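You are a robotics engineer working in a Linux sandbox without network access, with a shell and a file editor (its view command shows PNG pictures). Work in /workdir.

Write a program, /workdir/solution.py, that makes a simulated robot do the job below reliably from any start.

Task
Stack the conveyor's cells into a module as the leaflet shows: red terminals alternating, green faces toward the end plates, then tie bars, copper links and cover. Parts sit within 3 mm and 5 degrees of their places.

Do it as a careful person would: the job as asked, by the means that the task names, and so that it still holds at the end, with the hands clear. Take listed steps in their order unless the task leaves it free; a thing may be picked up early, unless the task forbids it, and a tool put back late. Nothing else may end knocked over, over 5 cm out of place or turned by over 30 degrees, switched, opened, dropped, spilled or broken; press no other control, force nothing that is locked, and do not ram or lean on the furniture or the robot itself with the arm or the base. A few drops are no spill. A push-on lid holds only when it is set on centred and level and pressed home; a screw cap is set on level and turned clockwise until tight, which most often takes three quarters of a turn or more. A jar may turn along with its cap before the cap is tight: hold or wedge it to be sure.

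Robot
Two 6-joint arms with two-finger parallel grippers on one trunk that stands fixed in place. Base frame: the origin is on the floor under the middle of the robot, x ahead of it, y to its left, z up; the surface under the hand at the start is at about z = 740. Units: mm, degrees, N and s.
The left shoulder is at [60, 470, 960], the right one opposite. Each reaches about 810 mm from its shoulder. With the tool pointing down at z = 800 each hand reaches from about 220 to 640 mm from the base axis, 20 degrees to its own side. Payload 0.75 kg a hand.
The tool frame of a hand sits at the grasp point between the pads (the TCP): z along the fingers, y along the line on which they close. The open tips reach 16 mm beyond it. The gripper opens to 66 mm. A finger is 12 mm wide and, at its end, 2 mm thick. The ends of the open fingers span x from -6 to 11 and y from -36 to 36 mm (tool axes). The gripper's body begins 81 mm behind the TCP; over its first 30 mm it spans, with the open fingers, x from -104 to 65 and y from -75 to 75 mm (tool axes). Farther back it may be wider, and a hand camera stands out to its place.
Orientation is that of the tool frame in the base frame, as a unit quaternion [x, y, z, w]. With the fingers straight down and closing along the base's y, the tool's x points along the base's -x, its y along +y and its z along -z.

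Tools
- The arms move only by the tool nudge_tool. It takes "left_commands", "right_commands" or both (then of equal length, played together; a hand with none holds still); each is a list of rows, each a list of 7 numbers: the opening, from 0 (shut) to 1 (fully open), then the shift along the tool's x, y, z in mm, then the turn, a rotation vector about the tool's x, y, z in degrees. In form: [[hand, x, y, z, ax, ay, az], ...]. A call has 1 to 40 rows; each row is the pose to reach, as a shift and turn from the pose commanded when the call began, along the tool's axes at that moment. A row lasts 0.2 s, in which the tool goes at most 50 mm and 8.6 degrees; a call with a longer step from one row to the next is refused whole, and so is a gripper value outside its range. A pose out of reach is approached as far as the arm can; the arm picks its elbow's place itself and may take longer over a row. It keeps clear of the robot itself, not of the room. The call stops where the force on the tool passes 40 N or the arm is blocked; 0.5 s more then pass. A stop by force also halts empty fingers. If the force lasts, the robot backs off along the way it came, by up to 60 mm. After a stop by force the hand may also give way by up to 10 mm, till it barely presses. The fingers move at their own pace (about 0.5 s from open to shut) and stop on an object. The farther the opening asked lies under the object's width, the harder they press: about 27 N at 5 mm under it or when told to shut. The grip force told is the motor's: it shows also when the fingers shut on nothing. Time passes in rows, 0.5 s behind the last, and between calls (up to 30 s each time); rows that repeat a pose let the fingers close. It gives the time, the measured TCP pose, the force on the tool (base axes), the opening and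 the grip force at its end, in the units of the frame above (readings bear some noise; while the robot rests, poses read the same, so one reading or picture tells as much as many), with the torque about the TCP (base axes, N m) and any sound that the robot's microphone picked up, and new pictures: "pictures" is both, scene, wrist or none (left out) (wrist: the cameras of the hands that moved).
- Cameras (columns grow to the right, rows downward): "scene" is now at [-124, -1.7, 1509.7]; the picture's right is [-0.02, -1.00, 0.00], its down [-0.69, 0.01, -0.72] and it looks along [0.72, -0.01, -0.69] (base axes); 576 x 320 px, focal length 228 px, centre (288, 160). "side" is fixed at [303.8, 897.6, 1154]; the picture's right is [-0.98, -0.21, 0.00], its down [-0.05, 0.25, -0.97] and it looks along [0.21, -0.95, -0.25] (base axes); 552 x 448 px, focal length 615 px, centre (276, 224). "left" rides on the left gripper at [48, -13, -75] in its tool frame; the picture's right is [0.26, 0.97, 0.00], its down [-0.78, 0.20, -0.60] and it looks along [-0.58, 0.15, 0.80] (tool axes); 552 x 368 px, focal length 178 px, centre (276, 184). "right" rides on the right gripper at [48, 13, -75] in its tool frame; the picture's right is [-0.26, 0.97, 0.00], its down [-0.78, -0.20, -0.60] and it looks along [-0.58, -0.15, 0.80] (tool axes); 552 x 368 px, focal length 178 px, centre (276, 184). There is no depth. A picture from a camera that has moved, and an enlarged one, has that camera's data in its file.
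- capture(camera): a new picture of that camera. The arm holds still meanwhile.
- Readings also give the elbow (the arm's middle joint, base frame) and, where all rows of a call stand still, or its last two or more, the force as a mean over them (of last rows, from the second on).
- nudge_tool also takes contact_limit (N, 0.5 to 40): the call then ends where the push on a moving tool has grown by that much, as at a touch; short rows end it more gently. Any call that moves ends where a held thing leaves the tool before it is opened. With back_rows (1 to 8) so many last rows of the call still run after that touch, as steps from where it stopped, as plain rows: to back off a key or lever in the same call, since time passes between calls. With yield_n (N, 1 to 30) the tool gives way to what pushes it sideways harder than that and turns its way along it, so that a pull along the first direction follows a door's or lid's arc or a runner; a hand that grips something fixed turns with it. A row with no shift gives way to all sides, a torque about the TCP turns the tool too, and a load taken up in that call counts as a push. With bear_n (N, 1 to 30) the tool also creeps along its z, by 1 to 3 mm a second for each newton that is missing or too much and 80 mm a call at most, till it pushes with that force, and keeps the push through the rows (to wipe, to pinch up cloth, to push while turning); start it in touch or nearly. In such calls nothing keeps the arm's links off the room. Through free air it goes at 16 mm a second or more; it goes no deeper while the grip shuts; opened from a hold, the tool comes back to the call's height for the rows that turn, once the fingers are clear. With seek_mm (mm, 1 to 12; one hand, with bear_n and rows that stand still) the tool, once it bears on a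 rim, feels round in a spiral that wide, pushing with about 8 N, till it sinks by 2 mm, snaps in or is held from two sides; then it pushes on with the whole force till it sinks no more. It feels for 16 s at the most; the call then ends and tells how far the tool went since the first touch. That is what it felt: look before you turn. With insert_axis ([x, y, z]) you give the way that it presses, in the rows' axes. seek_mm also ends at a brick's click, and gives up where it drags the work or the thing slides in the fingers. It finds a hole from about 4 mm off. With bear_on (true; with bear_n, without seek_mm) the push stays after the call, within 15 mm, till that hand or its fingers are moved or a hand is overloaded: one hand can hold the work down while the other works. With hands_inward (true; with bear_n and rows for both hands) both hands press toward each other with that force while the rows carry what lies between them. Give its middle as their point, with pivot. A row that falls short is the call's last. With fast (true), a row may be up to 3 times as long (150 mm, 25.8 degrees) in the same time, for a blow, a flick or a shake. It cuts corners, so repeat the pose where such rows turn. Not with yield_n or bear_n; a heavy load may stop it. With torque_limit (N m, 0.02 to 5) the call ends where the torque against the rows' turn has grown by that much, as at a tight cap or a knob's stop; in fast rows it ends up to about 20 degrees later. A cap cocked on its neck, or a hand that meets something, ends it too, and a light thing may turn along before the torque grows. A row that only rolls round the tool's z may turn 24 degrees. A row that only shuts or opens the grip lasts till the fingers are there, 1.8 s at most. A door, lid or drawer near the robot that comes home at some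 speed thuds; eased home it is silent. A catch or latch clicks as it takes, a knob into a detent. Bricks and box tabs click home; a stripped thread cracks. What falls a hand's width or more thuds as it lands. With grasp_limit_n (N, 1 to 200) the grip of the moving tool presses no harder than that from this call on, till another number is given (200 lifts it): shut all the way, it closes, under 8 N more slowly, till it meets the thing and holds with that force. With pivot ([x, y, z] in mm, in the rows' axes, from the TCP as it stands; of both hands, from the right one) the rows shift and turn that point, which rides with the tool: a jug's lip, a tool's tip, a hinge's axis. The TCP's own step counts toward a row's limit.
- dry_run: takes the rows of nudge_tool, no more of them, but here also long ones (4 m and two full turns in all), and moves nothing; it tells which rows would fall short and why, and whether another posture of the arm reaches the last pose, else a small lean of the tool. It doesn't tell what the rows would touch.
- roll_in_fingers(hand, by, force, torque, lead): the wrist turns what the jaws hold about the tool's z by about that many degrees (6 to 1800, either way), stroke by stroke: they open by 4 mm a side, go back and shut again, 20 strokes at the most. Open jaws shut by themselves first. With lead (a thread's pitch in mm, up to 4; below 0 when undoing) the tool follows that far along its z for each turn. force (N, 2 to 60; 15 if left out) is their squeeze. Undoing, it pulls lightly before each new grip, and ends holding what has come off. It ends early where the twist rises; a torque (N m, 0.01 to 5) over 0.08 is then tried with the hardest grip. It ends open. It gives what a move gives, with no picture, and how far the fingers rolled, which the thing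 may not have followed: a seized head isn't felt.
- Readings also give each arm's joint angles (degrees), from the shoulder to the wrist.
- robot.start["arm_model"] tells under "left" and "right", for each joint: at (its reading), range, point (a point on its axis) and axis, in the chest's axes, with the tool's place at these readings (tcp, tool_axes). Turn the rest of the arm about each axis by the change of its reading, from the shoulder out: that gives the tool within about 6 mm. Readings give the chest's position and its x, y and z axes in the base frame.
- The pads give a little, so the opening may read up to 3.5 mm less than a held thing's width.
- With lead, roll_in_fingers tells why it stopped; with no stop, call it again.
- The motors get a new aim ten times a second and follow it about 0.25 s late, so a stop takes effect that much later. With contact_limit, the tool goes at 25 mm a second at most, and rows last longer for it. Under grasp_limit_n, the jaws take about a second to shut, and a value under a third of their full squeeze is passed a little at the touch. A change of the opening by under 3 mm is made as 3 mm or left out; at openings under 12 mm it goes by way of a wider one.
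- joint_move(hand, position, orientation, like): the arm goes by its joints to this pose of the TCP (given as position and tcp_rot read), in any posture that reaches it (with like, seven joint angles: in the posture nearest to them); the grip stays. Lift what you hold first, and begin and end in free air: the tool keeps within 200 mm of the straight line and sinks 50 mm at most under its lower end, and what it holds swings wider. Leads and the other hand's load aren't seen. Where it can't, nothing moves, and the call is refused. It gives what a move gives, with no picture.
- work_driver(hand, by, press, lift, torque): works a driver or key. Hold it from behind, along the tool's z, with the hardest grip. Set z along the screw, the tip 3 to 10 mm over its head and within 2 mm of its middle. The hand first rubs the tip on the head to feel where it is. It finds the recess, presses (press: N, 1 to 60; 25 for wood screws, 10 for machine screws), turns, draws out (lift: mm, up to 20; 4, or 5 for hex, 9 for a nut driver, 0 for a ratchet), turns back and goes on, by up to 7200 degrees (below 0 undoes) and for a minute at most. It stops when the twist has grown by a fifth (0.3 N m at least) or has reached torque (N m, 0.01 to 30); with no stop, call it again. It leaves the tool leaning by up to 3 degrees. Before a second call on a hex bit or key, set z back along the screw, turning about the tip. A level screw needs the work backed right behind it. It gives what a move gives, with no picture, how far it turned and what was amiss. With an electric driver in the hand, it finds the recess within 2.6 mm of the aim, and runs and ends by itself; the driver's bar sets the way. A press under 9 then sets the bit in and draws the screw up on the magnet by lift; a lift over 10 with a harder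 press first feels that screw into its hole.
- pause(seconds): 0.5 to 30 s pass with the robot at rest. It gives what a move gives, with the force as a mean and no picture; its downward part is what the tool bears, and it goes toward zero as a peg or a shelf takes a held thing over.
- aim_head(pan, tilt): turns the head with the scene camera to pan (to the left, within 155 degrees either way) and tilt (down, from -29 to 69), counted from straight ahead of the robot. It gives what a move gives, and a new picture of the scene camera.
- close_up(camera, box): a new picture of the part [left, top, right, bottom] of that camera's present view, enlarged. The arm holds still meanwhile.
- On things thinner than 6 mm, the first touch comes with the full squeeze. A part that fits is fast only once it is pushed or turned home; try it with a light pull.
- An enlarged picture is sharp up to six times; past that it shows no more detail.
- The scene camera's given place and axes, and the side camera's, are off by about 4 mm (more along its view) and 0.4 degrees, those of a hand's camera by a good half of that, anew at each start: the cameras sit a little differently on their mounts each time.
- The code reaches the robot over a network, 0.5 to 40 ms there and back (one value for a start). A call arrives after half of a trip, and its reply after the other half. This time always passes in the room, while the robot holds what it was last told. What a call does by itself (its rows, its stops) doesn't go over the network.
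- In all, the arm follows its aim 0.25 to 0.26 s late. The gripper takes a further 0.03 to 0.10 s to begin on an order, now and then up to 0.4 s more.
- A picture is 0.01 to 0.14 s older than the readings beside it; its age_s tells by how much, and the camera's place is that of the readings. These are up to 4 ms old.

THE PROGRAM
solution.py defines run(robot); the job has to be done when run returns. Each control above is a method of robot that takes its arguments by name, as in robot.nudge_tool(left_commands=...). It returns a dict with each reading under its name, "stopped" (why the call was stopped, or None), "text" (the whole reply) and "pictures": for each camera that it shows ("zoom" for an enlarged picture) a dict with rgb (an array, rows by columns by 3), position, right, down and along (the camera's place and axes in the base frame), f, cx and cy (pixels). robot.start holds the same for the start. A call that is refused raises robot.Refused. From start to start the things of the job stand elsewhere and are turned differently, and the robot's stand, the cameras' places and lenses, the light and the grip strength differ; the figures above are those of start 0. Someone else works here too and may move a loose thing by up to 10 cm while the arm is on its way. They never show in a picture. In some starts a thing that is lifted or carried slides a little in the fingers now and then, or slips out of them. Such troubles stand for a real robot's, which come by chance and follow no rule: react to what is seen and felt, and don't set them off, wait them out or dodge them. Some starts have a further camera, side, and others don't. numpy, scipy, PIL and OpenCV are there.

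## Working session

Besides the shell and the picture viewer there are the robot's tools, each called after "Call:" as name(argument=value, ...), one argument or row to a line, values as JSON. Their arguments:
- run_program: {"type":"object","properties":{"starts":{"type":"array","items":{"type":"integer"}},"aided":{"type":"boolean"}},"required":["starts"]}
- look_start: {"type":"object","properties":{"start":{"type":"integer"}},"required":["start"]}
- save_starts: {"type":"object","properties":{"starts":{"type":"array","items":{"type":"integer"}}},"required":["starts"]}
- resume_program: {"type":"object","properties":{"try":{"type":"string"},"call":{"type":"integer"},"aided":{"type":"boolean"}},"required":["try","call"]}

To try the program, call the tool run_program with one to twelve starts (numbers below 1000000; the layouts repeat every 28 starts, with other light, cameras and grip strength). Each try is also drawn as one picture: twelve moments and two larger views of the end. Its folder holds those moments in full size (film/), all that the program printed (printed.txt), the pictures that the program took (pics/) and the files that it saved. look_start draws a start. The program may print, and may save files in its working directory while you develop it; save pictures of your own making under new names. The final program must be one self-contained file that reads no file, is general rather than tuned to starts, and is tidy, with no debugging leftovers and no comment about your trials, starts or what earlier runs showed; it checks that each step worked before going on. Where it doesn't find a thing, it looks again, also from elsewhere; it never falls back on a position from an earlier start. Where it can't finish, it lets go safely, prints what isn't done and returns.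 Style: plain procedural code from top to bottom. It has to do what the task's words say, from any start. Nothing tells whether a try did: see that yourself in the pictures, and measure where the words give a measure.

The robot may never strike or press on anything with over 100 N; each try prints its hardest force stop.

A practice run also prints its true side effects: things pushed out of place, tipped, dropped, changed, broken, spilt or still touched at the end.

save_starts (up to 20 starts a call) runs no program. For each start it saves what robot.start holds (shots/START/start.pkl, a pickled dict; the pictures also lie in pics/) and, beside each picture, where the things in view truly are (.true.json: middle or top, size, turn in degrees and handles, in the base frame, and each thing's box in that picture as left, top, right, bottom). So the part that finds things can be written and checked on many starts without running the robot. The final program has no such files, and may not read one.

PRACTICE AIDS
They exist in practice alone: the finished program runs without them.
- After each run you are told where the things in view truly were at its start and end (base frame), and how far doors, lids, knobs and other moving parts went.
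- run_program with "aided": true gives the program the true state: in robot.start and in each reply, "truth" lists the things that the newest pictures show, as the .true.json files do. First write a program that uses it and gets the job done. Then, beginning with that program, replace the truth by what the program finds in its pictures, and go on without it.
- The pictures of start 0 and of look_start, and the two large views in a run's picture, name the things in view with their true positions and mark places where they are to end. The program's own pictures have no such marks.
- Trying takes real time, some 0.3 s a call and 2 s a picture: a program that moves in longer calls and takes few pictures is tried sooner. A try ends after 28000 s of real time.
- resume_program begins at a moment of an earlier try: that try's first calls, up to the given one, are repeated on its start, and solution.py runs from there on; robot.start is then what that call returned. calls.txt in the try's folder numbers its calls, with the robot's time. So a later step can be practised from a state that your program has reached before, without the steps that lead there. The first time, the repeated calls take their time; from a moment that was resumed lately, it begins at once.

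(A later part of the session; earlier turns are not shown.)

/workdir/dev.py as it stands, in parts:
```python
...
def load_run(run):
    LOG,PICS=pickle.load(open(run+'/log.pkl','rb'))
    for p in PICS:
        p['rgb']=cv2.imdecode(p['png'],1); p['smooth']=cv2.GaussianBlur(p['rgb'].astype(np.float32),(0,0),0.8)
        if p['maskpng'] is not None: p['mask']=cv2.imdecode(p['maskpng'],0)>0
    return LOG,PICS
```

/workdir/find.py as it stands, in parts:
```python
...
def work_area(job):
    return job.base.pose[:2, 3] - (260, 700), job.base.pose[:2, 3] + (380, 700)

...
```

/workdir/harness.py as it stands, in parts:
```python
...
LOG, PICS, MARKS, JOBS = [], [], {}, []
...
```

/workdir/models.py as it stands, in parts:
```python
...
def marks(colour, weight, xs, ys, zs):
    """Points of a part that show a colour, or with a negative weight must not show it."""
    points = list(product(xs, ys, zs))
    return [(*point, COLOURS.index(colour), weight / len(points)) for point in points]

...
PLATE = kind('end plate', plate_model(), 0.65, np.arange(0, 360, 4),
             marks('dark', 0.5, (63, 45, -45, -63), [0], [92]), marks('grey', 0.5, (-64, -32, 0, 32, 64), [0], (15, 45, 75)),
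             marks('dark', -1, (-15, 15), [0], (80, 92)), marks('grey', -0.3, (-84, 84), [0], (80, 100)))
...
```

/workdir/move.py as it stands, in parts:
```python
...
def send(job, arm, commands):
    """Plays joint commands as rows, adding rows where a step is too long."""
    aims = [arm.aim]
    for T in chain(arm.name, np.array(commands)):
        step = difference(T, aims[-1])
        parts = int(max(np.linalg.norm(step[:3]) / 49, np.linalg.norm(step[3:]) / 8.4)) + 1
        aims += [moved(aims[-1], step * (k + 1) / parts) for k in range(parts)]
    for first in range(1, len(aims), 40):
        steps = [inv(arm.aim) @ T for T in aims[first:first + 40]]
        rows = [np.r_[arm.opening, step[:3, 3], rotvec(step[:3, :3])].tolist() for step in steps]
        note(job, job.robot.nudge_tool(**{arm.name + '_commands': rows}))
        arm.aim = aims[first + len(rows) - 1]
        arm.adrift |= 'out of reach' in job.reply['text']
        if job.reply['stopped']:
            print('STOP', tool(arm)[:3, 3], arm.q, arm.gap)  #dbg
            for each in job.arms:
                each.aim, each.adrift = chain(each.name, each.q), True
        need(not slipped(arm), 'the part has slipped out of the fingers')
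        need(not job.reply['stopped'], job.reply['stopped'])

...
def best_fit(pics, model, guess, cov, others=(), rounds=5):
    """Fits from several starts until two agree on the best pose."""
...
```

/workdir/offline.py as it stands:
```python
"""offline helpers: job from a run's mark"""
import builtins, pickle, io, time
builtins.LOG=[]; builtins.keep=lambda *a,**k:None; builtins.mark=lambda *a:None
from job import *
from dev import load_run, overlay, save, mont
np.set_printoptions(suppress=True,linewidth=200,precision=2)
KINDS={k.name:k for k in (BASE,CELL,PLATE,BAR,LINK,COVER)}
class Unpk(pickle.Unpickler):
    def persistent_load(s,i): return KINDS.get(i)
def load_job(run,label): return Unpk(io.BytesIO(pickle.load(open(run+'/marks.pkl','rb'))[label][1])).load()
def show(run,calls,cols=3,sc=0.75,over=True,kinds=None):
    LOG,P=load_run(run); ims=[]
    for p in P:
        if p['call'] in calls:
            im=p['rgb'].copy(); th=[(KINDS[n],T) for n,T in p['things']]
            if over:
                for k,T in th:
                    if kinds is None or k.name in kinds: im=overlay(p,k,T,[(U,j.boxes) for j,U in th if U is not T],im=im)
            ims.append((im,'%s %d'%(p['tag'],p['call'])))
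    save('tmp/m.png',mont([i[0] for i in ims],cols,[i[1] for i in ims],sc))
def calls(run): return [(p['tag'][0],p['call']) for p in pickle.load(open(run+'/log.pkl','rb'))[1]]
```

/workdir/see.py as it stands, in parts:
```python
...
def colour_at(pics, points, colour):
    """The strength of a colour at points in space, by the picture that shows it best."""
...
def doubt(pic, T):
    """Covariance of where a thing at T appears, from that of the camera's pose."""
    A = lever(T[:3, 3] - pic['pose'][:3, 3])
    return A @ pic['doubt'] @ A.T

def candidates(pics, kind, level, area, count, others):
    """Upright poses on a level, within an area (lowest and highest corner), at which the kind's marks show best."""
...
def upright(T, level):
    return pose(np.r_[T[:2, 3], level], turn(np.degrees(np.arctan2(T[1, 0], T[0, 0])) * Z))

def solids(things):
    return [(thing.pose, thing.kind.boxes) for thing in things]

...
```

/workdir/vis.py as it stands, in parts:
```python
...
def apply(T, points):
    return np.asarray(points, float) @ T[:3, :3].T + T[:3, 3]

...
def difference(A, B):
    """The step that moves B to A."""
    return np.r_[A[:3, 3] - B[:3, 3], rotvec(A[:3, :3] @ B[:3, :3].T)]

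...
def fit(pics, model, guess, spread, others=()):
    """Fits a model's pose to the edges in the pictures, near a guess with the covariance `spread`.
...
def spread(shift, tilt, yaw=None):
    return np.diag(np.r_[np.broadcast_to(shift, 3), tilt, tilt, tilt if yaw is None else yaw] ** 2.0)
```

```bash
cd /workdir && for f in runs/02[3-9]_start*/out.txt runs/03*_start*/out.txt; do awk -v f=$f '/^PLAN/{p=$0} /left the tool/{m=$0; sub(/; the comm.*/,"",m); getline; s=$0; sub(/\] .*/,"]",s); sub(/ \[.*/,"",p); print substr(f,6,11), p, "|", m, s}' $f; done | sed 's/nudge_tool//; s/the held thing left the tool//' | cut -c1-200; grep -h "held" runs/030_start39/out.txt | head -30 | cut -c1-150
```

```text
023_start4/ PLAN r c7 L15 q48H>55H cell |    >> 189  stopped in row 6 (right hand):  STOP [425.47  12.37 881.93]
024_start0/ PLAN l c9 L15 q1>50H(-173,95,0) cell |    >> 350  stopped in row 6 (left hand):  STOP [ 342.37  280.06 1013.95]
024_start0/ PLAN r c4 L8 q31>37H cell |    >> 485  stopped in row 7 (right hand):  STOP [294.09 -86.17 860.35]
024_start4/ PLAN l c10 L8 q19>50H(-33,51,22) cell |    >> 145  stopped in row 40 (left hand):  STOP [424.92  12.11 873.28]
026_start15 PLAN r c4 L8 q30>29 end plate |    >> 75  stopped in row 7 (right hand):  STOP [ 462.47 -190.8   911.35]
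026_start8/ PLAN r c6 L8 q33>38Ht11/74 cell |    >> 418  stopped in row 30 (right hand):  STOP [ 461.87 -200.48  891.21]
027_start12 PLAN l c17 L37a5 q46H>53H(-50,473,50) cell |    >> 343  stopped in row 37 (left hand):  STOP [459.09 175.3  911.07]
027_start12 PLAN l c9 L8 q28>40H(-123,307,50) cell |    >> 357  stopped in row 7 (left hand):  STOP [458.65 180.83 914.76]
029_start13 PLAN l c8 L30 q24>57Ht11/42 cell |    >> 231  stopped in row 18 (left hand):  STOP [ 385.7   249.25 1021.67]
029_start13 PLAN l c5 L23 q2>52Ht11/49 cell |    >> 352  stopped in row 24 (left hand):  STOP [449.46 -20.07 916.66]
030_start39 PLAN r c30 L38x q50H>10(-92,-232,0) end plate |    >> 75  stopped in row 7 (right hand):  STOP [613.35 -78.1  893.99]
030_start39 PLAN r c9 L8 q37>-0(-171,-473,0) end plate |    >> 113  heard: thud | stopped in row 7 (right hand):  STOP [ 444.74 -160.25 1029.  ]
030_start39 PLAN l c11 L15a5 q46H>51H(-153,98,0) cell |    >> 578  stopped in row 3 (left hand):  STOP [538.37 115.47 938.22]
030_start39 PLAN r c4 L8 q33>31t11/86 cell |    >> 679  stopped in row 6 (right hand):  STOP [298.25 -82.55 861.32]
031_start12 PLAN r c6 L15 q43H>48Ht11/55 cell |    >> 328  stopped in row 6 (right hand):  STOP [385.4   19.96 917.45]
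031_start22 PLAN r c4 L8 q28>38Ht11/73 cell |    >> 313  heard: thud | stopped in row 13 (right hand):  STOP [ 405.65 -172.11 1010.8 ]
  held 0.89 [ 0.61  0.1   0.29  0.05 -0.05 -0.19] [0.48 0.52 0.27 0.37 0.3  0.1 ] 1 7.7
  held 0.92 [ 0.32  0.17  0.46  0.04 -0.04 -0.19] [0.48 0.58 0.3  0.34 0.37 0.1 ] 1 7.7
  held 0.91 [ 0.31  0.13  0.39  0.06 -0.04 -0.16] [0.49 0.59 0.3  0.35 0.37 0.1 ] 0 7.7
  held 0.92 [ 1.78  0.33  1.89  0.11  0.99 -0.43] [0.49 0.58 0.3  0.35 0.39 0.1 ] 4 7.7
  held 0.91 [ 0.38 -0.48  1.03  0.22  0.22  0.26] [0.53 0.59 0.33 0.35 0.41 0.11] 1 7.7
   >> 75 nudge_tool stopped in row 7 (right hand): the held thing left the tool; the commanded pose is now the measured one
  held 0.88 [-0.62  0.82  0.48  5.53 -0.36 -8.13] [0.73 1.12 1.16 0.62 0.4  0.18] 3 22.4
  held 0.9 [ 2.22  0.21  2.75  5.68  1.9  -7.97] [0.63 1.04 1.11 0.58 0.37 0.17] 14 22.4
  held 0.92 [ 1.06 -0.07  0.14 -0.01  1.02  0.13] [0.56 1.73 1.16 1.06 0.3  0.22] 1 7.7
   >> 113 nudge_tool heard: thud | stopped in row 7 (right hand): the held thing left the tool; the commanded pose is now the measured one
  held 0.84 [-0.08 -0.01 -1.01  0.03  0.53  0.21] [0.09 0.1  0.45 1.14 2.19 0.18] 0 8.4
  held 0.84 [-0.27 -0.03 -0.19  0.   -0.06 -0.11] [0.1  0.09 0.46 0.31 2.46 0.18] 0 8.4
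  held 0.85 [-0.21 -0.14  0.1   0.12 -0.54 -0.27] [0.48 0.33 0.16 0.23 0.3  0.07] 2 26.4
  held 0.86 [ 0.21 -0.05  0.34  0.1  -0.23 -0.34] [0.48 0.3  0.16 0.22 0.3  0.07] 1 26.4
  held 0.9 [-0.34  0.12  0.52  0.   -0.2  -0.07] [0.47 0.32 0.17 0.22 0.29 0.09] 0 26.4
  held 0.86 [-0.6   0.2   0.48 -0.03 -0.35 -0.13] [0.37 0.46 0.22 0.29 0.26 0.07] 0 26.4
  held 0.88 [-0.44  0.14  0.45 -0.01 -0.26 -0.09] [0.37 0.46 0.22 0.29 0.26 0.07] 0 26.4
  held 0.88 [-0.22  0.16  0.46 -0.01 -0.09 -0.09] [0.39 0.46 0.23 0.29 0.27 0.08] 0 26.4
  held 0.86 [ 0.11  0.3   0.19 -0.06 -0.35 -0.31] [0.48 0.34 0.16 0.24 0.3  0.08] 1 26.2
  held 0.86 [ 0.31 -0.08  0.65  0.13 -0.13 -0.24] [0.48 0.27 0.15 0.2  0.3  0.07] 1 26.2
  held 0.89 [-0.09 -0.04  0.18  0.01  0.    0.12] [0.47 0.37 0.2  0.25 0.29 0.09] 0 26.2
  held 0.82 [-0.44 -0.06  0.28 -0.03 -0.17  0.05] [0.39 0.47 0.22 0.29 0.24 0.13] 0 26.2
  held 0.81 [-1.44 -0.16 -0.04  0.03 -0.9   0.15] [0.39 0.47 0.21 0.29 0.24 0.13] 3 26.2
  held 0.82 [-9.66 -0.23 -2.56  0.04 -6.9   0.59] [0.32 0.47 0.17 0.3  0.21 0.12] 182 26.4
  held 0.83 [-7.81  0.1  -2.89  0.05 -5.78 -0.44] [0.25 0.49 0.13 0.3  0.19 0.11] 139 26.2
  held 0.86 [-11.67   0.02  -5.96  -0.01  -9.08  -0.05] [0.18 0.51 0.14 0.32 0.16 0.11] 383 26.2
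  held 0.88 [-1.53  0.09 -0.98  0.02 -1.28 -0.09] [0.19 0.52 0.14 0.33 0.16 0.1 ] 8 26.2
  held 0.89 [-3.71  0.13 -2.52  0.01 -3.11 -0.08] [0.18 0.52 0.14 0.33 0.16 0.1 ] 45 26.2
  held 0.88 [-0.36  0.04 -0.22 -0.01 -0.3  -0.05] [0.18 0.52 0.14 0.33 0.16 0.1 ] 0 26.2
  held 0.87 [-0.31  0.02 -0.17 -0.01 -0.27 -0.03] [0.19 0.52 0.15 0.33 0.16 0.1 ] 0 26.2
```

```bash
cd /workdir && ls runs/029_start13 runs/029_start13/film | head -40; python3 - <<'E'
from offline import *
print([c for c in calls('runs/029_start13') if 225<c[1]<300])
print([c for c in calls('runs/030_start39') if 110<c[1]<190])
E
```

```text
runs/029_start13:
calls.txt
film
film.png
log.pkl
marks.pkl
out.txt
pics
printed.txt
solution.py

runs/029_start13/film:
00_0s.png
01_46s.png
02_97s.png
03_144s.png
04_226s.png
05_312s.png
06_388s.png
07_537s.png
08_752s.png
09_931s.png
10_1094s.png
11_1232s.png
[('l', 230), ('s', 237), ('s', 238), ('s', 239), ('l', 241), ('l', 243), ('l', 245), ('l', 247), ('r', 252), ('r', 254), ('r', 256), ('r', 258), ('l', 261), ('l', 263), ('l', 265), ('l', 267), ('r', 270), ('r', 272), ('r', 274), ('r', 276), ('l', 279), ('l', 281), ('r', 284), ('r', 286), ('l', 289), ('l', 292), ('l', 294), ('r', 297)]
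[('r', 112), ('s', 119), ('s', 120), ('s', 121), ('r', 123), ('r', 125), ('r', 127), ('r', 129), ('r', 131), ('l', 136), ('r', 139), ('l', 142), ('r', 145), ('r', 147), ('r', 149), ('r', 151), ('l', 154), ('r', 157), ('l', 160), ('r', 163), ('r', 165), ('r', 167), ('l', 170), ('r', 174), ('r', 177), ('r', 179), ('r', 181), ('r', 184), ('r', 187)]
```

```bash
cd /workdir && python3 - <<'E'
from offline import *
show('runs/029_start13',[237,238,241,243,245,261],3,0.9,over=False)
import shutil; shutil.copy('tmp/m.png','tmp/m1.png')
show('runs/030_start39',[120,121,123,125,127,145],3,0.9,over=False)
E
```

```text
(no output)
```

View /workdir/tmp/m1.png

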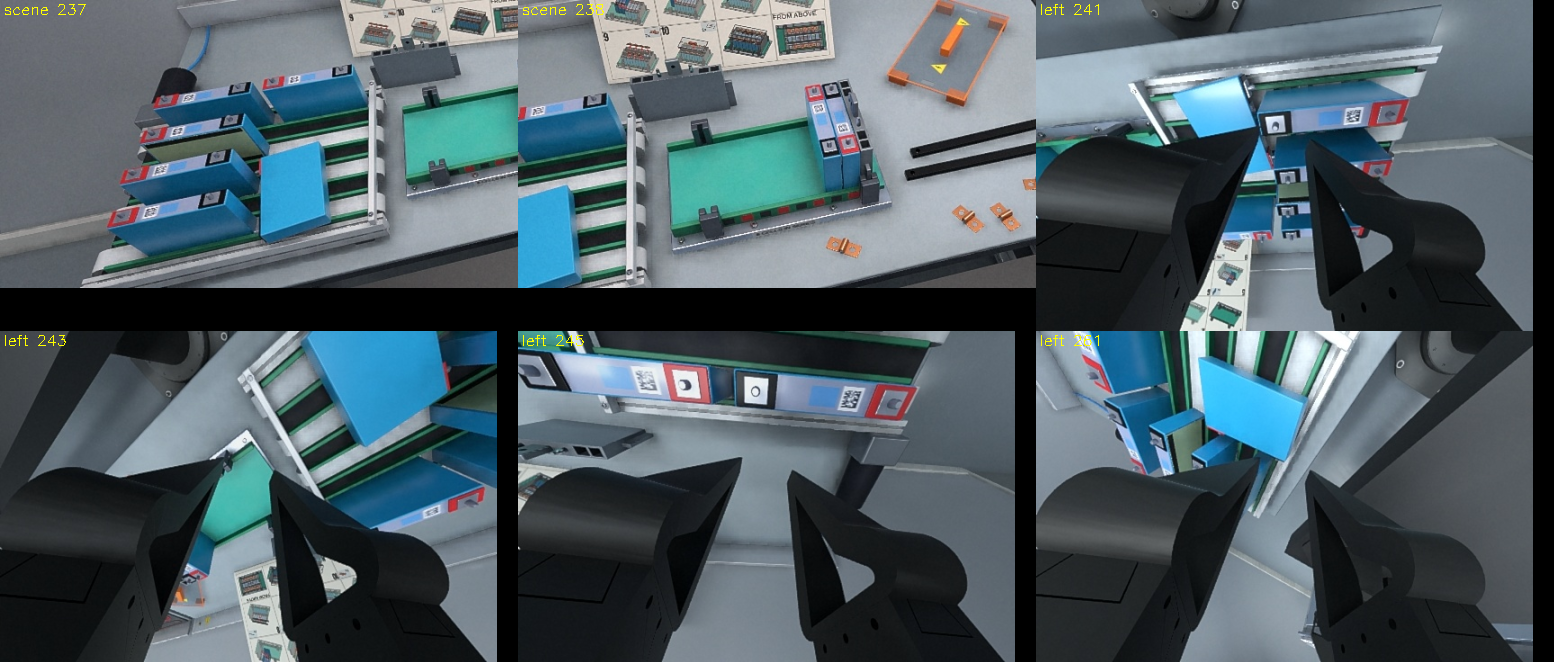

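View /workdir/tmp/m.png

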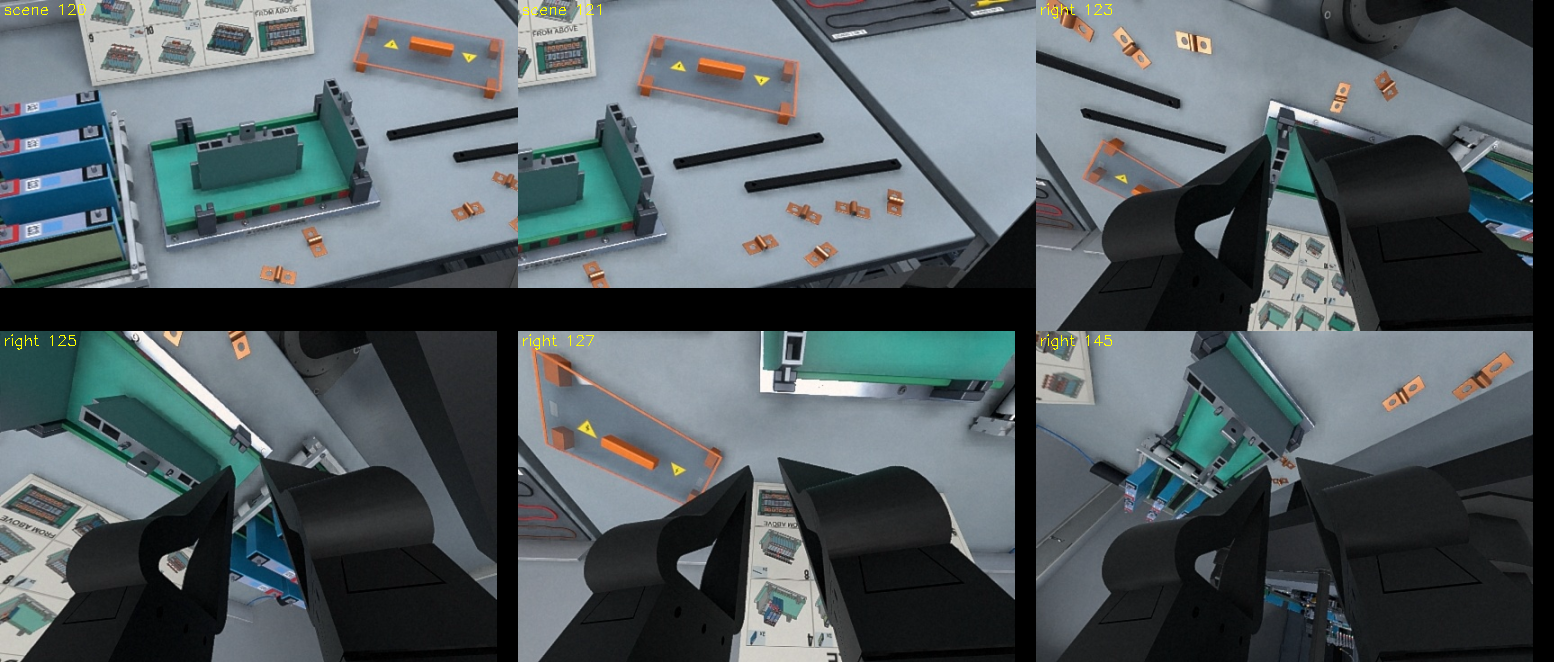

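```bash
cd /workdir && cat > a27.py <<'E'
from offline import *
run='runs/030_start39'; job=load_job(run,'p'); LOG,P=load_run(run)
for cs in ((119,120,121),(125,),(145,),(129,),(131,)):
    pics=[p for p in P if p['call'] in cs]; others=solids(job.things)
    for score,guess in candidates(pics,PLATE,764,work_area(job),6,others):
        T,share,_=fit(pics,PLATE,guess,doubt(pics[0],guess)+spread((4,4,.5),.1,1.5*4**.7),others)
        print(cs,round(score,2),round(share,2),T[:3,3],round(np.degrees(np.arctan2(T[1,0],T[0,0]))),[round(float(v),2) for v in colour_at(pics,apply(T,PLATE.marks[:,:3]),PLATE.marks[:,3].astype(int))*np.sign(PLATE.marks[:,4])][:19] if share>.7 else '')
    t=time.time()
    G=upright(job.lost[0].pose,764); T,share,_=best_fit(pics,PLATE,G,spread((25,25,.5),.2,15),others,8); print('  near',round(share,2),T[:3,3],difference(T,G),round(time.time()-t,1))
p=[p for p in P if p['call']==120][0]; print(p['rgb'][165,260],p['rgb'][100,100],p['rgb'][120,380])
E
python3 a27.py
```

```text
(119, 120, 121) 0.71 0.27 [ 194.82 -699.04  764.95] -78 
(119, 120, 121) 0.67 0.37 [ 361.08 -317.37  764.44] -57 
(119, 120, 121) 0.66 0.31 [ 183.27 -670.65  764.64] -88 
(119, 120, 121) 0.62 0.91 [ 435.26 -146.23  763.62] 90 [1.0, 1.0, 1.0, 1.0, 0.2, 0.14, 0.77, 0.0, 0.05, 0.42, 0.0, 0.0, 0.39, 0.0, 0.0, 0.42, 0.0, 0.0, 0.44]
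(119, 120, 121) 0.61 0.5 [440.76 228.15 764.45] -155 
(119, 120, 121) 0.59 0.38 [ 352.17 -521.59  763.81] 48 
  near 0.92 [ 434.58 -146.02  764.14] [-10.95  14.87   0.14   0.05   0.13   0.22] 1.2
(125,) 0.97 0.25 [227.03 -27.8  763.85] 110 
(125,) 0.89 0.26 [221.94 -11.31 763.66] -71 
(125,) 0.85 0.23 [223.16   6.94 764.12] 109 
(125,) 0.82 0.23 [234.62 -52.8  764.05] -66 
(125,) 0.73 0.19 [216.91  19.42 764.  ] 102 
(125,) 0.7 0.15 [224.72  27.27 763.91] -106 
  near 0.92 [ 434.78 -146.83  764.16] [-10.75  14.06   0.16   0.05   0.02   0.3 ] 0.1
(145,) 0.8 0.4 [ 283.7  -218.42  763.28] -53 
(145,) 0.72 0.61 [ 452.02 -312.34  767.26] -171 
(145,) 0.71 0.46 [ 452.36 -316.01  764.99] -16 
(145,) 0.68 0.39 [ 291.29 -228.51  764.26] 127 
(145,) 0.67 0.43 [463.87   5.87 763.19] -108 
(145,) 0.67 0.35 [ 275.   -203.8   763.19] -69 
  near 0.84 [ 435.81 -146.03  763.96] [-9.72 14.85 -0.04 -0.02 -0.04  0.04] 0.1
(129,) 0.7 0.49 [436.68 -37.87 763.48] -92 
(129,) 0.69 0.43 [414.2  -41.02 764.12] -70 
(129,) 0.65 0.29 [622.42 528.28 765.69] -101 
(129,) 0.65 0.33 [625.67 549.75 765.54] -98 
(129,) 0.62 0.43 [629.85 574.52 767.02] -96 
(129,) 0.62 0.34 [613.62 505.1  765.74] -98 
  near 0.92 [ 434.49 -145.55  763.63] [-11.04  15.34  -0.37   0.04   0.04   0.33] 0.1
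(131,) 0.64 0.3 [ 369.96 -330.15  764.58] -129 
(131,) 0.62 0.2 [ 218.5  -639.33  764.06] 102 
(131,) 0.62 0.23 [ 220.38 -626.4   763.07] 110 
(131,) 0.53 0.28 [ 386.69 -307.09  764.19] -153 
(131,) 0.53 0.35 [ 383.4  -318.28  764.01] -137 
(131,) 0.52 0.25 [ 184.95 -703.31  764.16] 25 
  near 0.0 [ 445.53 -160.89  764.  ] [0. 0. 0. 0. 0. 0.] 0.0
[48 79 82] [122 136 148] [67 74 83]
```

```bash
cd /workdir && awk '/^== s0/,/^== s1/' runs/030_start6/out.txt | cut -c1-170 | tail -42; echo; awk '/^== s0/,/^== s1/' runs/031_start20/out.txt | cut -c1-170 | tail -42
```

```text
  sight 0.93 [ 0.12 -3.35 -0.41 -0.22  0.19  0.17]
  hunt 0 [ 0.16  0.29  0.63 -0.08  0.1   0.23]
  hunt 2 [ 0.04  0.09  0.93 -0.    0.01  0.  ]
  gap 7.7 32.6 [-0.31 -0.17 -0.89 -0.17 -0.01 -0.01]
  held 0.93 [ 0.07 -0.19 -0.38 -0.    0.43  0.11] [0.58 1.7  1.2  1.05 0.3  0.23] 1 7.7
  travel right 23.0 [[21.0, 96.0, 68.0], [17.0, 91.0, 78.0], [19.0, 87.0, 68.0], [20.0, 88.0, 66.0]] 
  module 0.88 [-0.53 -0.71 -0.4  -0.12  0.06 -0.03] [0.16 0.24 0.44 0.14 0.16 0.06]
  held 0.92 [-0.46 -0.35 -0.75  0.17  0.15  0.05] [1.74 0.58 1.27 0.3  1.09 0.24] 1 7.7
  hunt 6 [ 0.57 -0.29 -0.82 -0.29 -0.57 -0.1 ]
  module 0.88 [ 0.29  0.33  0.1   0.03 -0.   -0.02] [0.16 0.21 0.41 0.14 0.16 0.06]
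  held 0.92 [-0.06 -0.14 -0.39  0.    0.42  0.08] [1.75 0.59 1.26 0.3  1.09 0.25] 1 7.7
  hunt 2 [ 0.56  0.06 -0.82 -0.18 -0.44 -0.12]
  before [0.21 0.48 2.82 0.32 0.24 0.12] [  36.06   21.83   86.99   -5.59   64.75 -139.89]
  sink 9.8 8.6
  module 0.86 [-0.51  0.05  0.42  0.07  0.12 -0.02] [0.15 0.21 0.4  0.14 0.16 0.06]
  held 0.93 [-5.04 -0.35 -0.48  0.01 -2.18  0.08] [0.89 0.54 0.88 0.3  0.57 0.16] 10 7.7
  entered [-0.52 -0.44 -8.97 -0.13  1.38 -0.29] -7.188055689416068
  hunt 5 [-17.56   3.75 -11.47  -1.13   2.87   0.77]
  sink 15.9 0.8
  module 0.84 [ 0.56  0.5  -0.23  0.04 -0.06  0.02] [0.17 0.26 0.44 0.14 0.18 0.07]
  held 0.88 [-24.47  -1.53  -2.37   0.23 -12.95   0.59] [1.53 0.67 1.77 0.32 1.04 0.25] 162 7.7
  down [-0.38  1.79 13.2   1.25  9.4  -0.51]
  hunt 8 [0.41 0.05 0.86 0.24 0.59 0.18]
  module 0.88 [ 0.24 -0.64 -0.22 -0.09 -0.08 -0.12] [0.21 0.23 0.44 0.14 0.17 0.08]
  held 0.93 [ 3.02  0.57 -3.64  0.19  0.66 -0.41] [1.67 0.63 1.33 0.33 0.96 0.2 ] 4 7.7
  hunt 8 [-0.57 -0.57  0.21  0.18  0.68 -0.02]
  module 0.88 [-0.18  0.1   0.    0.01 -0.03  0.05] [0.21 0.23 0.44 0.14 0.17 0.09]
  held 0.93 [ 3.    0.55 -3.63  0.2   0.65 -0.39] [1.7  0.63 1.35 0.33 0.98 0.2 ] 3 7.7
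  hunt 6 [-0.1   0.06  0.8   0.    0.28  0.36]
  before [ 0.4   0.19  1.22  0.15 -0.47 -0.36] [  40.38   16.01   98.92  -18.74   49.94 -127.18]
  sink 8.2 9.8
  module 0.87 [-0.51 -0.01  0.14  0.04  0.06  0.04] [0.2  0.2  0.43 0.14 0.17 0.08]
  held 0.93 [ 6.54  0.89 -2.47  0.02  2.69 -0.6 ] [1.74 0.61 1.34 0.32 1.01 0.2 ] 10 7.7
  entered [-2.85 -1.45 -6.49 -1.01  0.46  0.4 ] -5.887803485159132
  hunt 3 [-0.34  0.18  0.28  0.04 -0.32 -0.27]
  sink 4.2 0.0
  module 0.81 [ 0.36  0.26  0.04  0.01  0.02 -0.09] [0.2  0.26 0.4  0.14 0.17 0.08]
  held 0.94 [ 4.17  0.57 -3.01  0.19  1.32 -0.35] [1.75 0.63 1.4  0.33 1.02 0.22] 5 7.7
  down [ 0.41  0.61  0.05  0.37  0.25 -0.16]
  base 0.87 [-0.18 -0.44 -0.09 -0.06  0.01  0.17] [0.13 0.19 0.3  0.1  0.14 0.05]
  RESULT end plate 0.92 [ 0.56  0.09 -0.28]
== s1 call 195 t 331 wall 457 cpu 25 {'joint_move': 11, 'aim_head': 2, 'close_up': 48, 'nudge_tool': 370}

  down [-15.05   6.28  22.7   -0.98  14.46  -3.25]
   >> 115 nudge_tool stopped in row 3 (right hand): the force on the tool passed its limit at 40 N (the readings are from after the stop); the commanded pose is now the m
STOP [ 480.33 -348.32  892.17] [17.35 23.12 90.72 -1.84 70.99 24.45] 7.8
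carry: stopped in row 3 (right hand): the force on the tool passed its limit at 40 N (the readings are from after the stop); the commanded pose is now the measured one
FAILED
  travel right 24.0 [[23.0, 91.0, 71.0], [19.0, 84.0, 81.0], [-15.0, 127.0, 64.0], [-5.0, 136.0, 45.0]] 
  held 0.84 [ 5.41  0.01 -0.49 -0.    2.65 -0.03] [0.52 2.37 0.86 1.43 0.3  0.32] 3 7.8
  hunt 1 [-2.67 -0.52  0.15 -0.71  0.54 -1.02]
  sink 6.9 3.0
  set [ 6.36  4.    1.01  1.76 -0.57  1.84]
PLAN r c4 L8 q-3>22 end plate [ 295.48 -629.3   740.  ]
  travel right 25.0 [[-14.0, 128.0, 60.0], [-14.0, 128.0, 60.0], [-10.0, 133.0, 54.0], [-10.0, 133.0, 54.0]] 
  sight 0.94 [-2.7  -4.78  0.   -0.13  0.37 -0.64]
  hunt 0 [ 0.06 -0.16  0.11 -0.11  0.1  -0.13]
  hunt 1 [ 0.37  0.22 -0.68 -0.03 -0.12  0.12]
  gap 7.8 32.7 [-0.7   0.39  0.9   0.06 -0.05 -0.11]
  held 0.91 [ 0.06  0.04 -0.39  0.    0.14 -0.07] [0.6  1.82 1.25 1.13 0.31 0.26] 0 7.8
  travel right 26.0 [[-7.0, 135.0, 48.0], [-14.0, 128.0, 61.0], [17.0, 90.0, 81.0], [17.0, 91.0, 79.0]] 
  module 0.83 [-0.17  0.1  -0.62 -0.14 -0.04  0.  ] [0.14 0.21 0.38 0.13 0.18 0.06]
  held 0.89 [ 0.82  0.03  0.18 -0.05  0.61 -0.02] [1.9  0.58 1.26 0.3  1.17 0.25] 0 7.8
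  hunt 4 [ 0.04 -0.35  0.2  -0.26 -0.11 -0.04]
  module 0.84 [ 0.13 -0.22 -0.39 -0.06 -0.02  0.08] [0.14 0.22 0.38 0.13 0.18 0.06]
  held 0.88 [ 0.85  0.01  0.26 -0.06  0.63  0.01] [1.91 0.57 1.29 0.3  1.18 0.25] 0 7.8
  hunt 2 [ 0.47 -0.38  0.07 -0.33 -0.13  0.08]
  before [ 0.24  0.55  1.92  0.4  -0.14 -0.08] [14.67 18.56 91.82  3.   76.67 17.59]
  sink 8.9 9.4
  module 0.83 [ 0.18  0.19  0.04  0.01 -0.02 -0.08] [0.14 0.24 0.38 0.15 0.18 0.06]
  held 0.91 [-3.48 -0.28  0.38 -0.   -1.54  0.11] [1.71 0.58 1.29 0.3  1.06 0.24] 3 7.8
  entered [ -3.17  -1.44 -10.3   -0.03   1.04  -0.51] -8.960362230827648
  hunt 3 [ 0.42  0.48  0.33  0.07  0.53 -0.03]
  sink 4.2 2.1
  module 0.73 [ 0.22  0.32  0.04 -0.04  0.01  0.07] [0.17 0.25 0.4  0.18 0.21 0.06]
  held 0.9 [-1.47 -0.14 -0.79  0.03 -0.64  0.11] [1.75 0.58 1.29 0.3  1.09 0.24] 1 7.8
  down [-1.32 -1.13  1.79 -0.18 -0.34 -0.09]
  hunt 4 [-0.44  0.1  -0.26 -0.08  0.65  0.1 ]
  sink 4.8 1.8
  module 0.73 [-0.17 -0.08  0.71  0.02  0.09  0.01] [0.19 0.25 0.41 0.17 0.21 0.07]
  held 0.89 [ 2.76 -0.01  1.55 -0.01  1.77 -0.01] [2.17 0.59 1.35 0.3  1.34 0.28] 1 7.8
  down [-0.21  0.51  0.19  0.1  -0.5   0.31]
  base 0.86 [-0.29 -0.92  0.2  -0.18  0.01 -0.1 ] [0.1  0.13 0.29 0.1  0.14 0.04]
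  RESULT end plate 0.91 [-0.49 -0.24  0.1 ]
== s1 call 159 t 263 wall 395 cpu 19 {'joint_move': 6, 'nudge_tool': 318, 'aim_head': 2, 'close_up': 49}
```

```bash
cd /workdir && awk '/^== s0/,/^== s1/' runs/030_start6/out.txt | cut -c1-150 | head -40; echo; awk '/^== s0/,/^== s1/' runs/031_start20/out.txt | cut -c1-150 | head -50 | tail -32
```

```text
== s0 call 44 t 90 wall 116 cpu 16 {'joint_move': 10, 'aim_head': 2, 'close_up': 25, 'nudge_tool': 62}
PLAN r c11 L8 q40>21(-131,-275,0) copper link [308.17 -91.45 740.  ]
  travel right 37.0 [[35.0, 60.0, 85.0], [35.0, 60.0, 85.0], [34.0, 90.0, 60.0], [34.0, 90.0, 60.0]] 
  sight 0.93 [-0.78  0.41 -0.18  0.04  0.05  0.11]
  hunt 0 [ 0.7   1.5   0.42  0.23 -0.13  0.28]
  hunt 2 [-0.16  0.8  -0.96  0.01  0.16  0.26]
  gap 18.8 33.1 [-0.55  0.18  0.89 -0.11 -0.07 -0.12]
  held 0.9 [ 0.06 -0.17 -0.3  -0.01 -0.44 -0.12] [0.06 0.17 0.48 0.73 0.46 0.25] 0 18.8
  travel right 23.0 [[37.0, 90.0, 56.0], [31.0, 88.0, 65.0], [7.0, 129.0, 51.0], [17.0, 131.0, 39.0]] 
  held 0.91 [-0.18 -0.25 -0.15 -0.01 -0.26 -0.15] [0.15 0.11 0.51 0.3  0.84 0.26] 0 18.8
  hunt 0 [ 0.54 -0.29 -1.26 -0.06  0.25  0.26]
  sink 8.3 5.5
  set [-3.16 -0.56 -0.27 -0.27  0.78 -0.25]
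PLAN r c13 L45x q54H>60H(-153,55,0) end plate [604.67 -28.11 740.  ]
  travel right 24.0 [[12.0, 129.0, 46.0], [12.0, 129.0, 46.0], [47.0, 56.0, 43.0], [47.0, 56.0, 43.0]] 
  sight 0.86 [-1.01  0.35  0.42  0.09  0.03 -0.26]
  hunt 1 [ 0.03 -0.55  1.73 -0.5  -0.33 -0.27]
  hunt 9 [ 1.09  0.89 -0.18 -0.9  -1.65 -1.26]
  gap 21.7 33.0 [ 0.59 -0.72  1.11 -1.75  1.47  0.02]
  held 0.83 [ 0.21 -2.31  0.19  0.22  0.1   1.24] [0.37 0.69 1.01 0.35 0.2  0.14] 1 21.7
  travel right 17.0 [[54.0, 46.0, 46.0], [54.0, 32.0, 60.0], [54.0, 32.0, 120.0], [58.0, 40.0, 110.0]] 
  held 0.78 [ 1.29 -1.52 -0.49 -0.04  0.51  1.18] [1.2  0.86 1.91 0.42 0.76 0.29] 1 21.7
  hunt 0 [-0.81  0.23 -0.16  0.32  0.36  0.14]
  sink 7.2 3.5
  set [ 1.98 -1.94  0.64 -1.07 -0.57 -0.45]
PLAN r c4 L8 q31>33 end plate [304.74 -34.88 740.  ]
  travel right 25.0 [[59.0, 32.0, 115.0], [59.0, 32.0, 115.0], [26.0, 83.0, 64.0], [26.0, 83.0, 64.0]] 
  sight 0.93 [ 0.01  2.43 -0.27  0.19 -0.29 -0.27]
  hunt 0 [ 0.55 -0.02 -0.67  0.04 -0.06 -0.44]
  hunt 1 [ 0.69  0.11 -0.87  0.2  -0.25 -0.12]
  gap 7.7 33.0 [-0.62  0.04  0.89 -0.17  0.13 -0.07]
  held 0.9 [ 0.72 -0.17 -0.1  -0.    0.66  0.  ] [0.59 1.93 1.39 1.19 0.3  0.27] 0 7.7
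  travel right 24.0 [[30.0, 83.0, 61.0], [26.0, 77.0, 71.0], [28.0, 73.0, 86.0], [28.0, 74.0, 84.0]] 
  module 0.84 [-0.19  0.29  0.07 -0.03 -0.09  0.05] [0.13 0.21 0.37 0.12 0.16 0.06]
  held 0.91 [ 0.58  0.03 -0.29 -0.07  0.5  -0.07] [1.81 0.58 1.31 0.3  1.13 0.24] 0 7.7
  hunt 4 [-1.22  0.07 -0.83 -0.03 -0.2   0.06]
  module 0.85 [ 0.29 -0.19 -0.4  -0.06 -0.02 -0.05] [0.14 0.61 0.49 0.13 0.17 0.11]
  held 0.92 [ 0.78 -0.12 -0.11 -0.01  0.64 -0.  ] [1.82 0.58 1.29 0.3  1.13 0.24] 0 7.7
  hunt 10 [-2.05  0.25 -0.58 -0.07 -0.12 -0.07]
  before [ 2.77  0.2   2.57  0.2  -0.09  0.07] [32.58 30.35 72.7   2.73 82.47 34.39]

  before [-0.52  0.51  1.59  0.04  0.37 -0.08] [14.72 19.64 90.37  2.99 78.22 17.8 ]
  sink 8.6 6.0
  module 0.83 [ 0.43  0.47  0.14  0.08 -0.04 -0.04] [0.15 0.23 0.37 0.15 0.19 0.06]
  held 0.9 [ 3.8   0.33 -0.57 -0.07  2.14 -0.27] [2.55 0.59 1.29 0.3  1.55 0.31] 2 7.8
  entered [-0.24  0.34 -2.2   0.17  0.88  0.24] -1.0670399565580269
  hunt 2 [ 0.35  0.06 -0.7   0.18 -0.22  0.08]
  module 0.84 [-0.19 -0.59 -0.09 -0.05  0.04  0.06] [0.15 0.68 0.51 0.14 0.19 0.11]
  held 0.89 [ 3.71  0.37 -0.54 -0.06  2.1  -0.29] [2.53 0.58 1.34 0.3  1.56 0.31] 2 7.8
  hunt 4 [-0.49  0.36 -0.12  0.23  0.04 -0.11]
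  before [ 1.26 -0.15  2.1  -0.15 -0.31  0.11] [14.76 19.45 90.91  2.57 77.16 18.16]
  sink 9.1 5.4
  module 0.82 [ 0.15  0.09  0.14  0.04 -0.01 -0.08] [0.16 0.72 0.52 0.16 0.2  0.12]
  held 0.89 [ 6.13  0.33 -0.15 -0.02  3.4  -0.39] [2.59 0.58 1.28 0.3  1.58 0.32] 4 7.8
  entered [ 2.1  -0.17 -2.6  -0.16  0.11  0.5 ] -2.45998811920699
  hunt 6 [-0.12 -0.58  0.29  0.27  0.09 -0.15]
  module 0.83 [-0.22  0.1   0.13  0.06  0.04  0.08] [0.15 0.69 0.51 0.15 0.19 0.11]
  held 0.88 [ 5.89  0.36 -0.36 -0.01  3.26 -0.39] [2.65 0.58 1.34 0.3  1.62 0.33] 4 7.8
  hunt 3 [-0.04 -0.48 -0.09  0.34  0.14 -0.01]
  before [ 0.8   0.7   2.08 -0.27 -0.41  0.01] [14.88 19.4  91.15  2.57 76.85 18.61]
  sink 9.1 8.6
  module 0.81 [-0.39 -0.18 -0.12  0.03  0.08  0.13] [0.16 0.74 0.53 0.18 0.2  0.12]
  held 0.88 [ 9.97  0.49 -1.21 -0.02  5.15 -0.59] [2.74 0.57 1.18 0.3  1.64 0.34] 11 7.8
  entered [-3.6  -0.96 -3.96 -0.55  0.77  0.14] -2.9546700829281676
  hunt 5 [ -0.15   2.49 -15.45  -0.02   0.35   0.2 ]
  sink 20.0 0.2
  module 0.73 [ 0.55 -0.34 -0.12  0.01  0.02 -0.04] [0.3  0.84 0.58 0.19 0.22 0.15]
  held 0.87 [33.26  0.84 -7.82 -0.59 17.12  0.09] [3.67 1.47 0.57 0.86 2.11 0.5 ] 65 7.8
  down [-23.89   0.06  23.98   0.49  16.69  -1.61]
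  hunt 5 [ 22.23  -3.39 -16.5    0.74 -14.19   2.01]
  sink 20.4 0.2
  module 0.75 [ 0.11 -0.35  0.01  0.03  0.05 -0.08] [0.57 0.86 0.78 0.2  0.23 0.19]
  held 0.84 [ 2.35  0.22 -0.57  0.03  1.06  0.86] [2.68 0.51 0.5  0.29 1.55 0.37] 1 7.8
```

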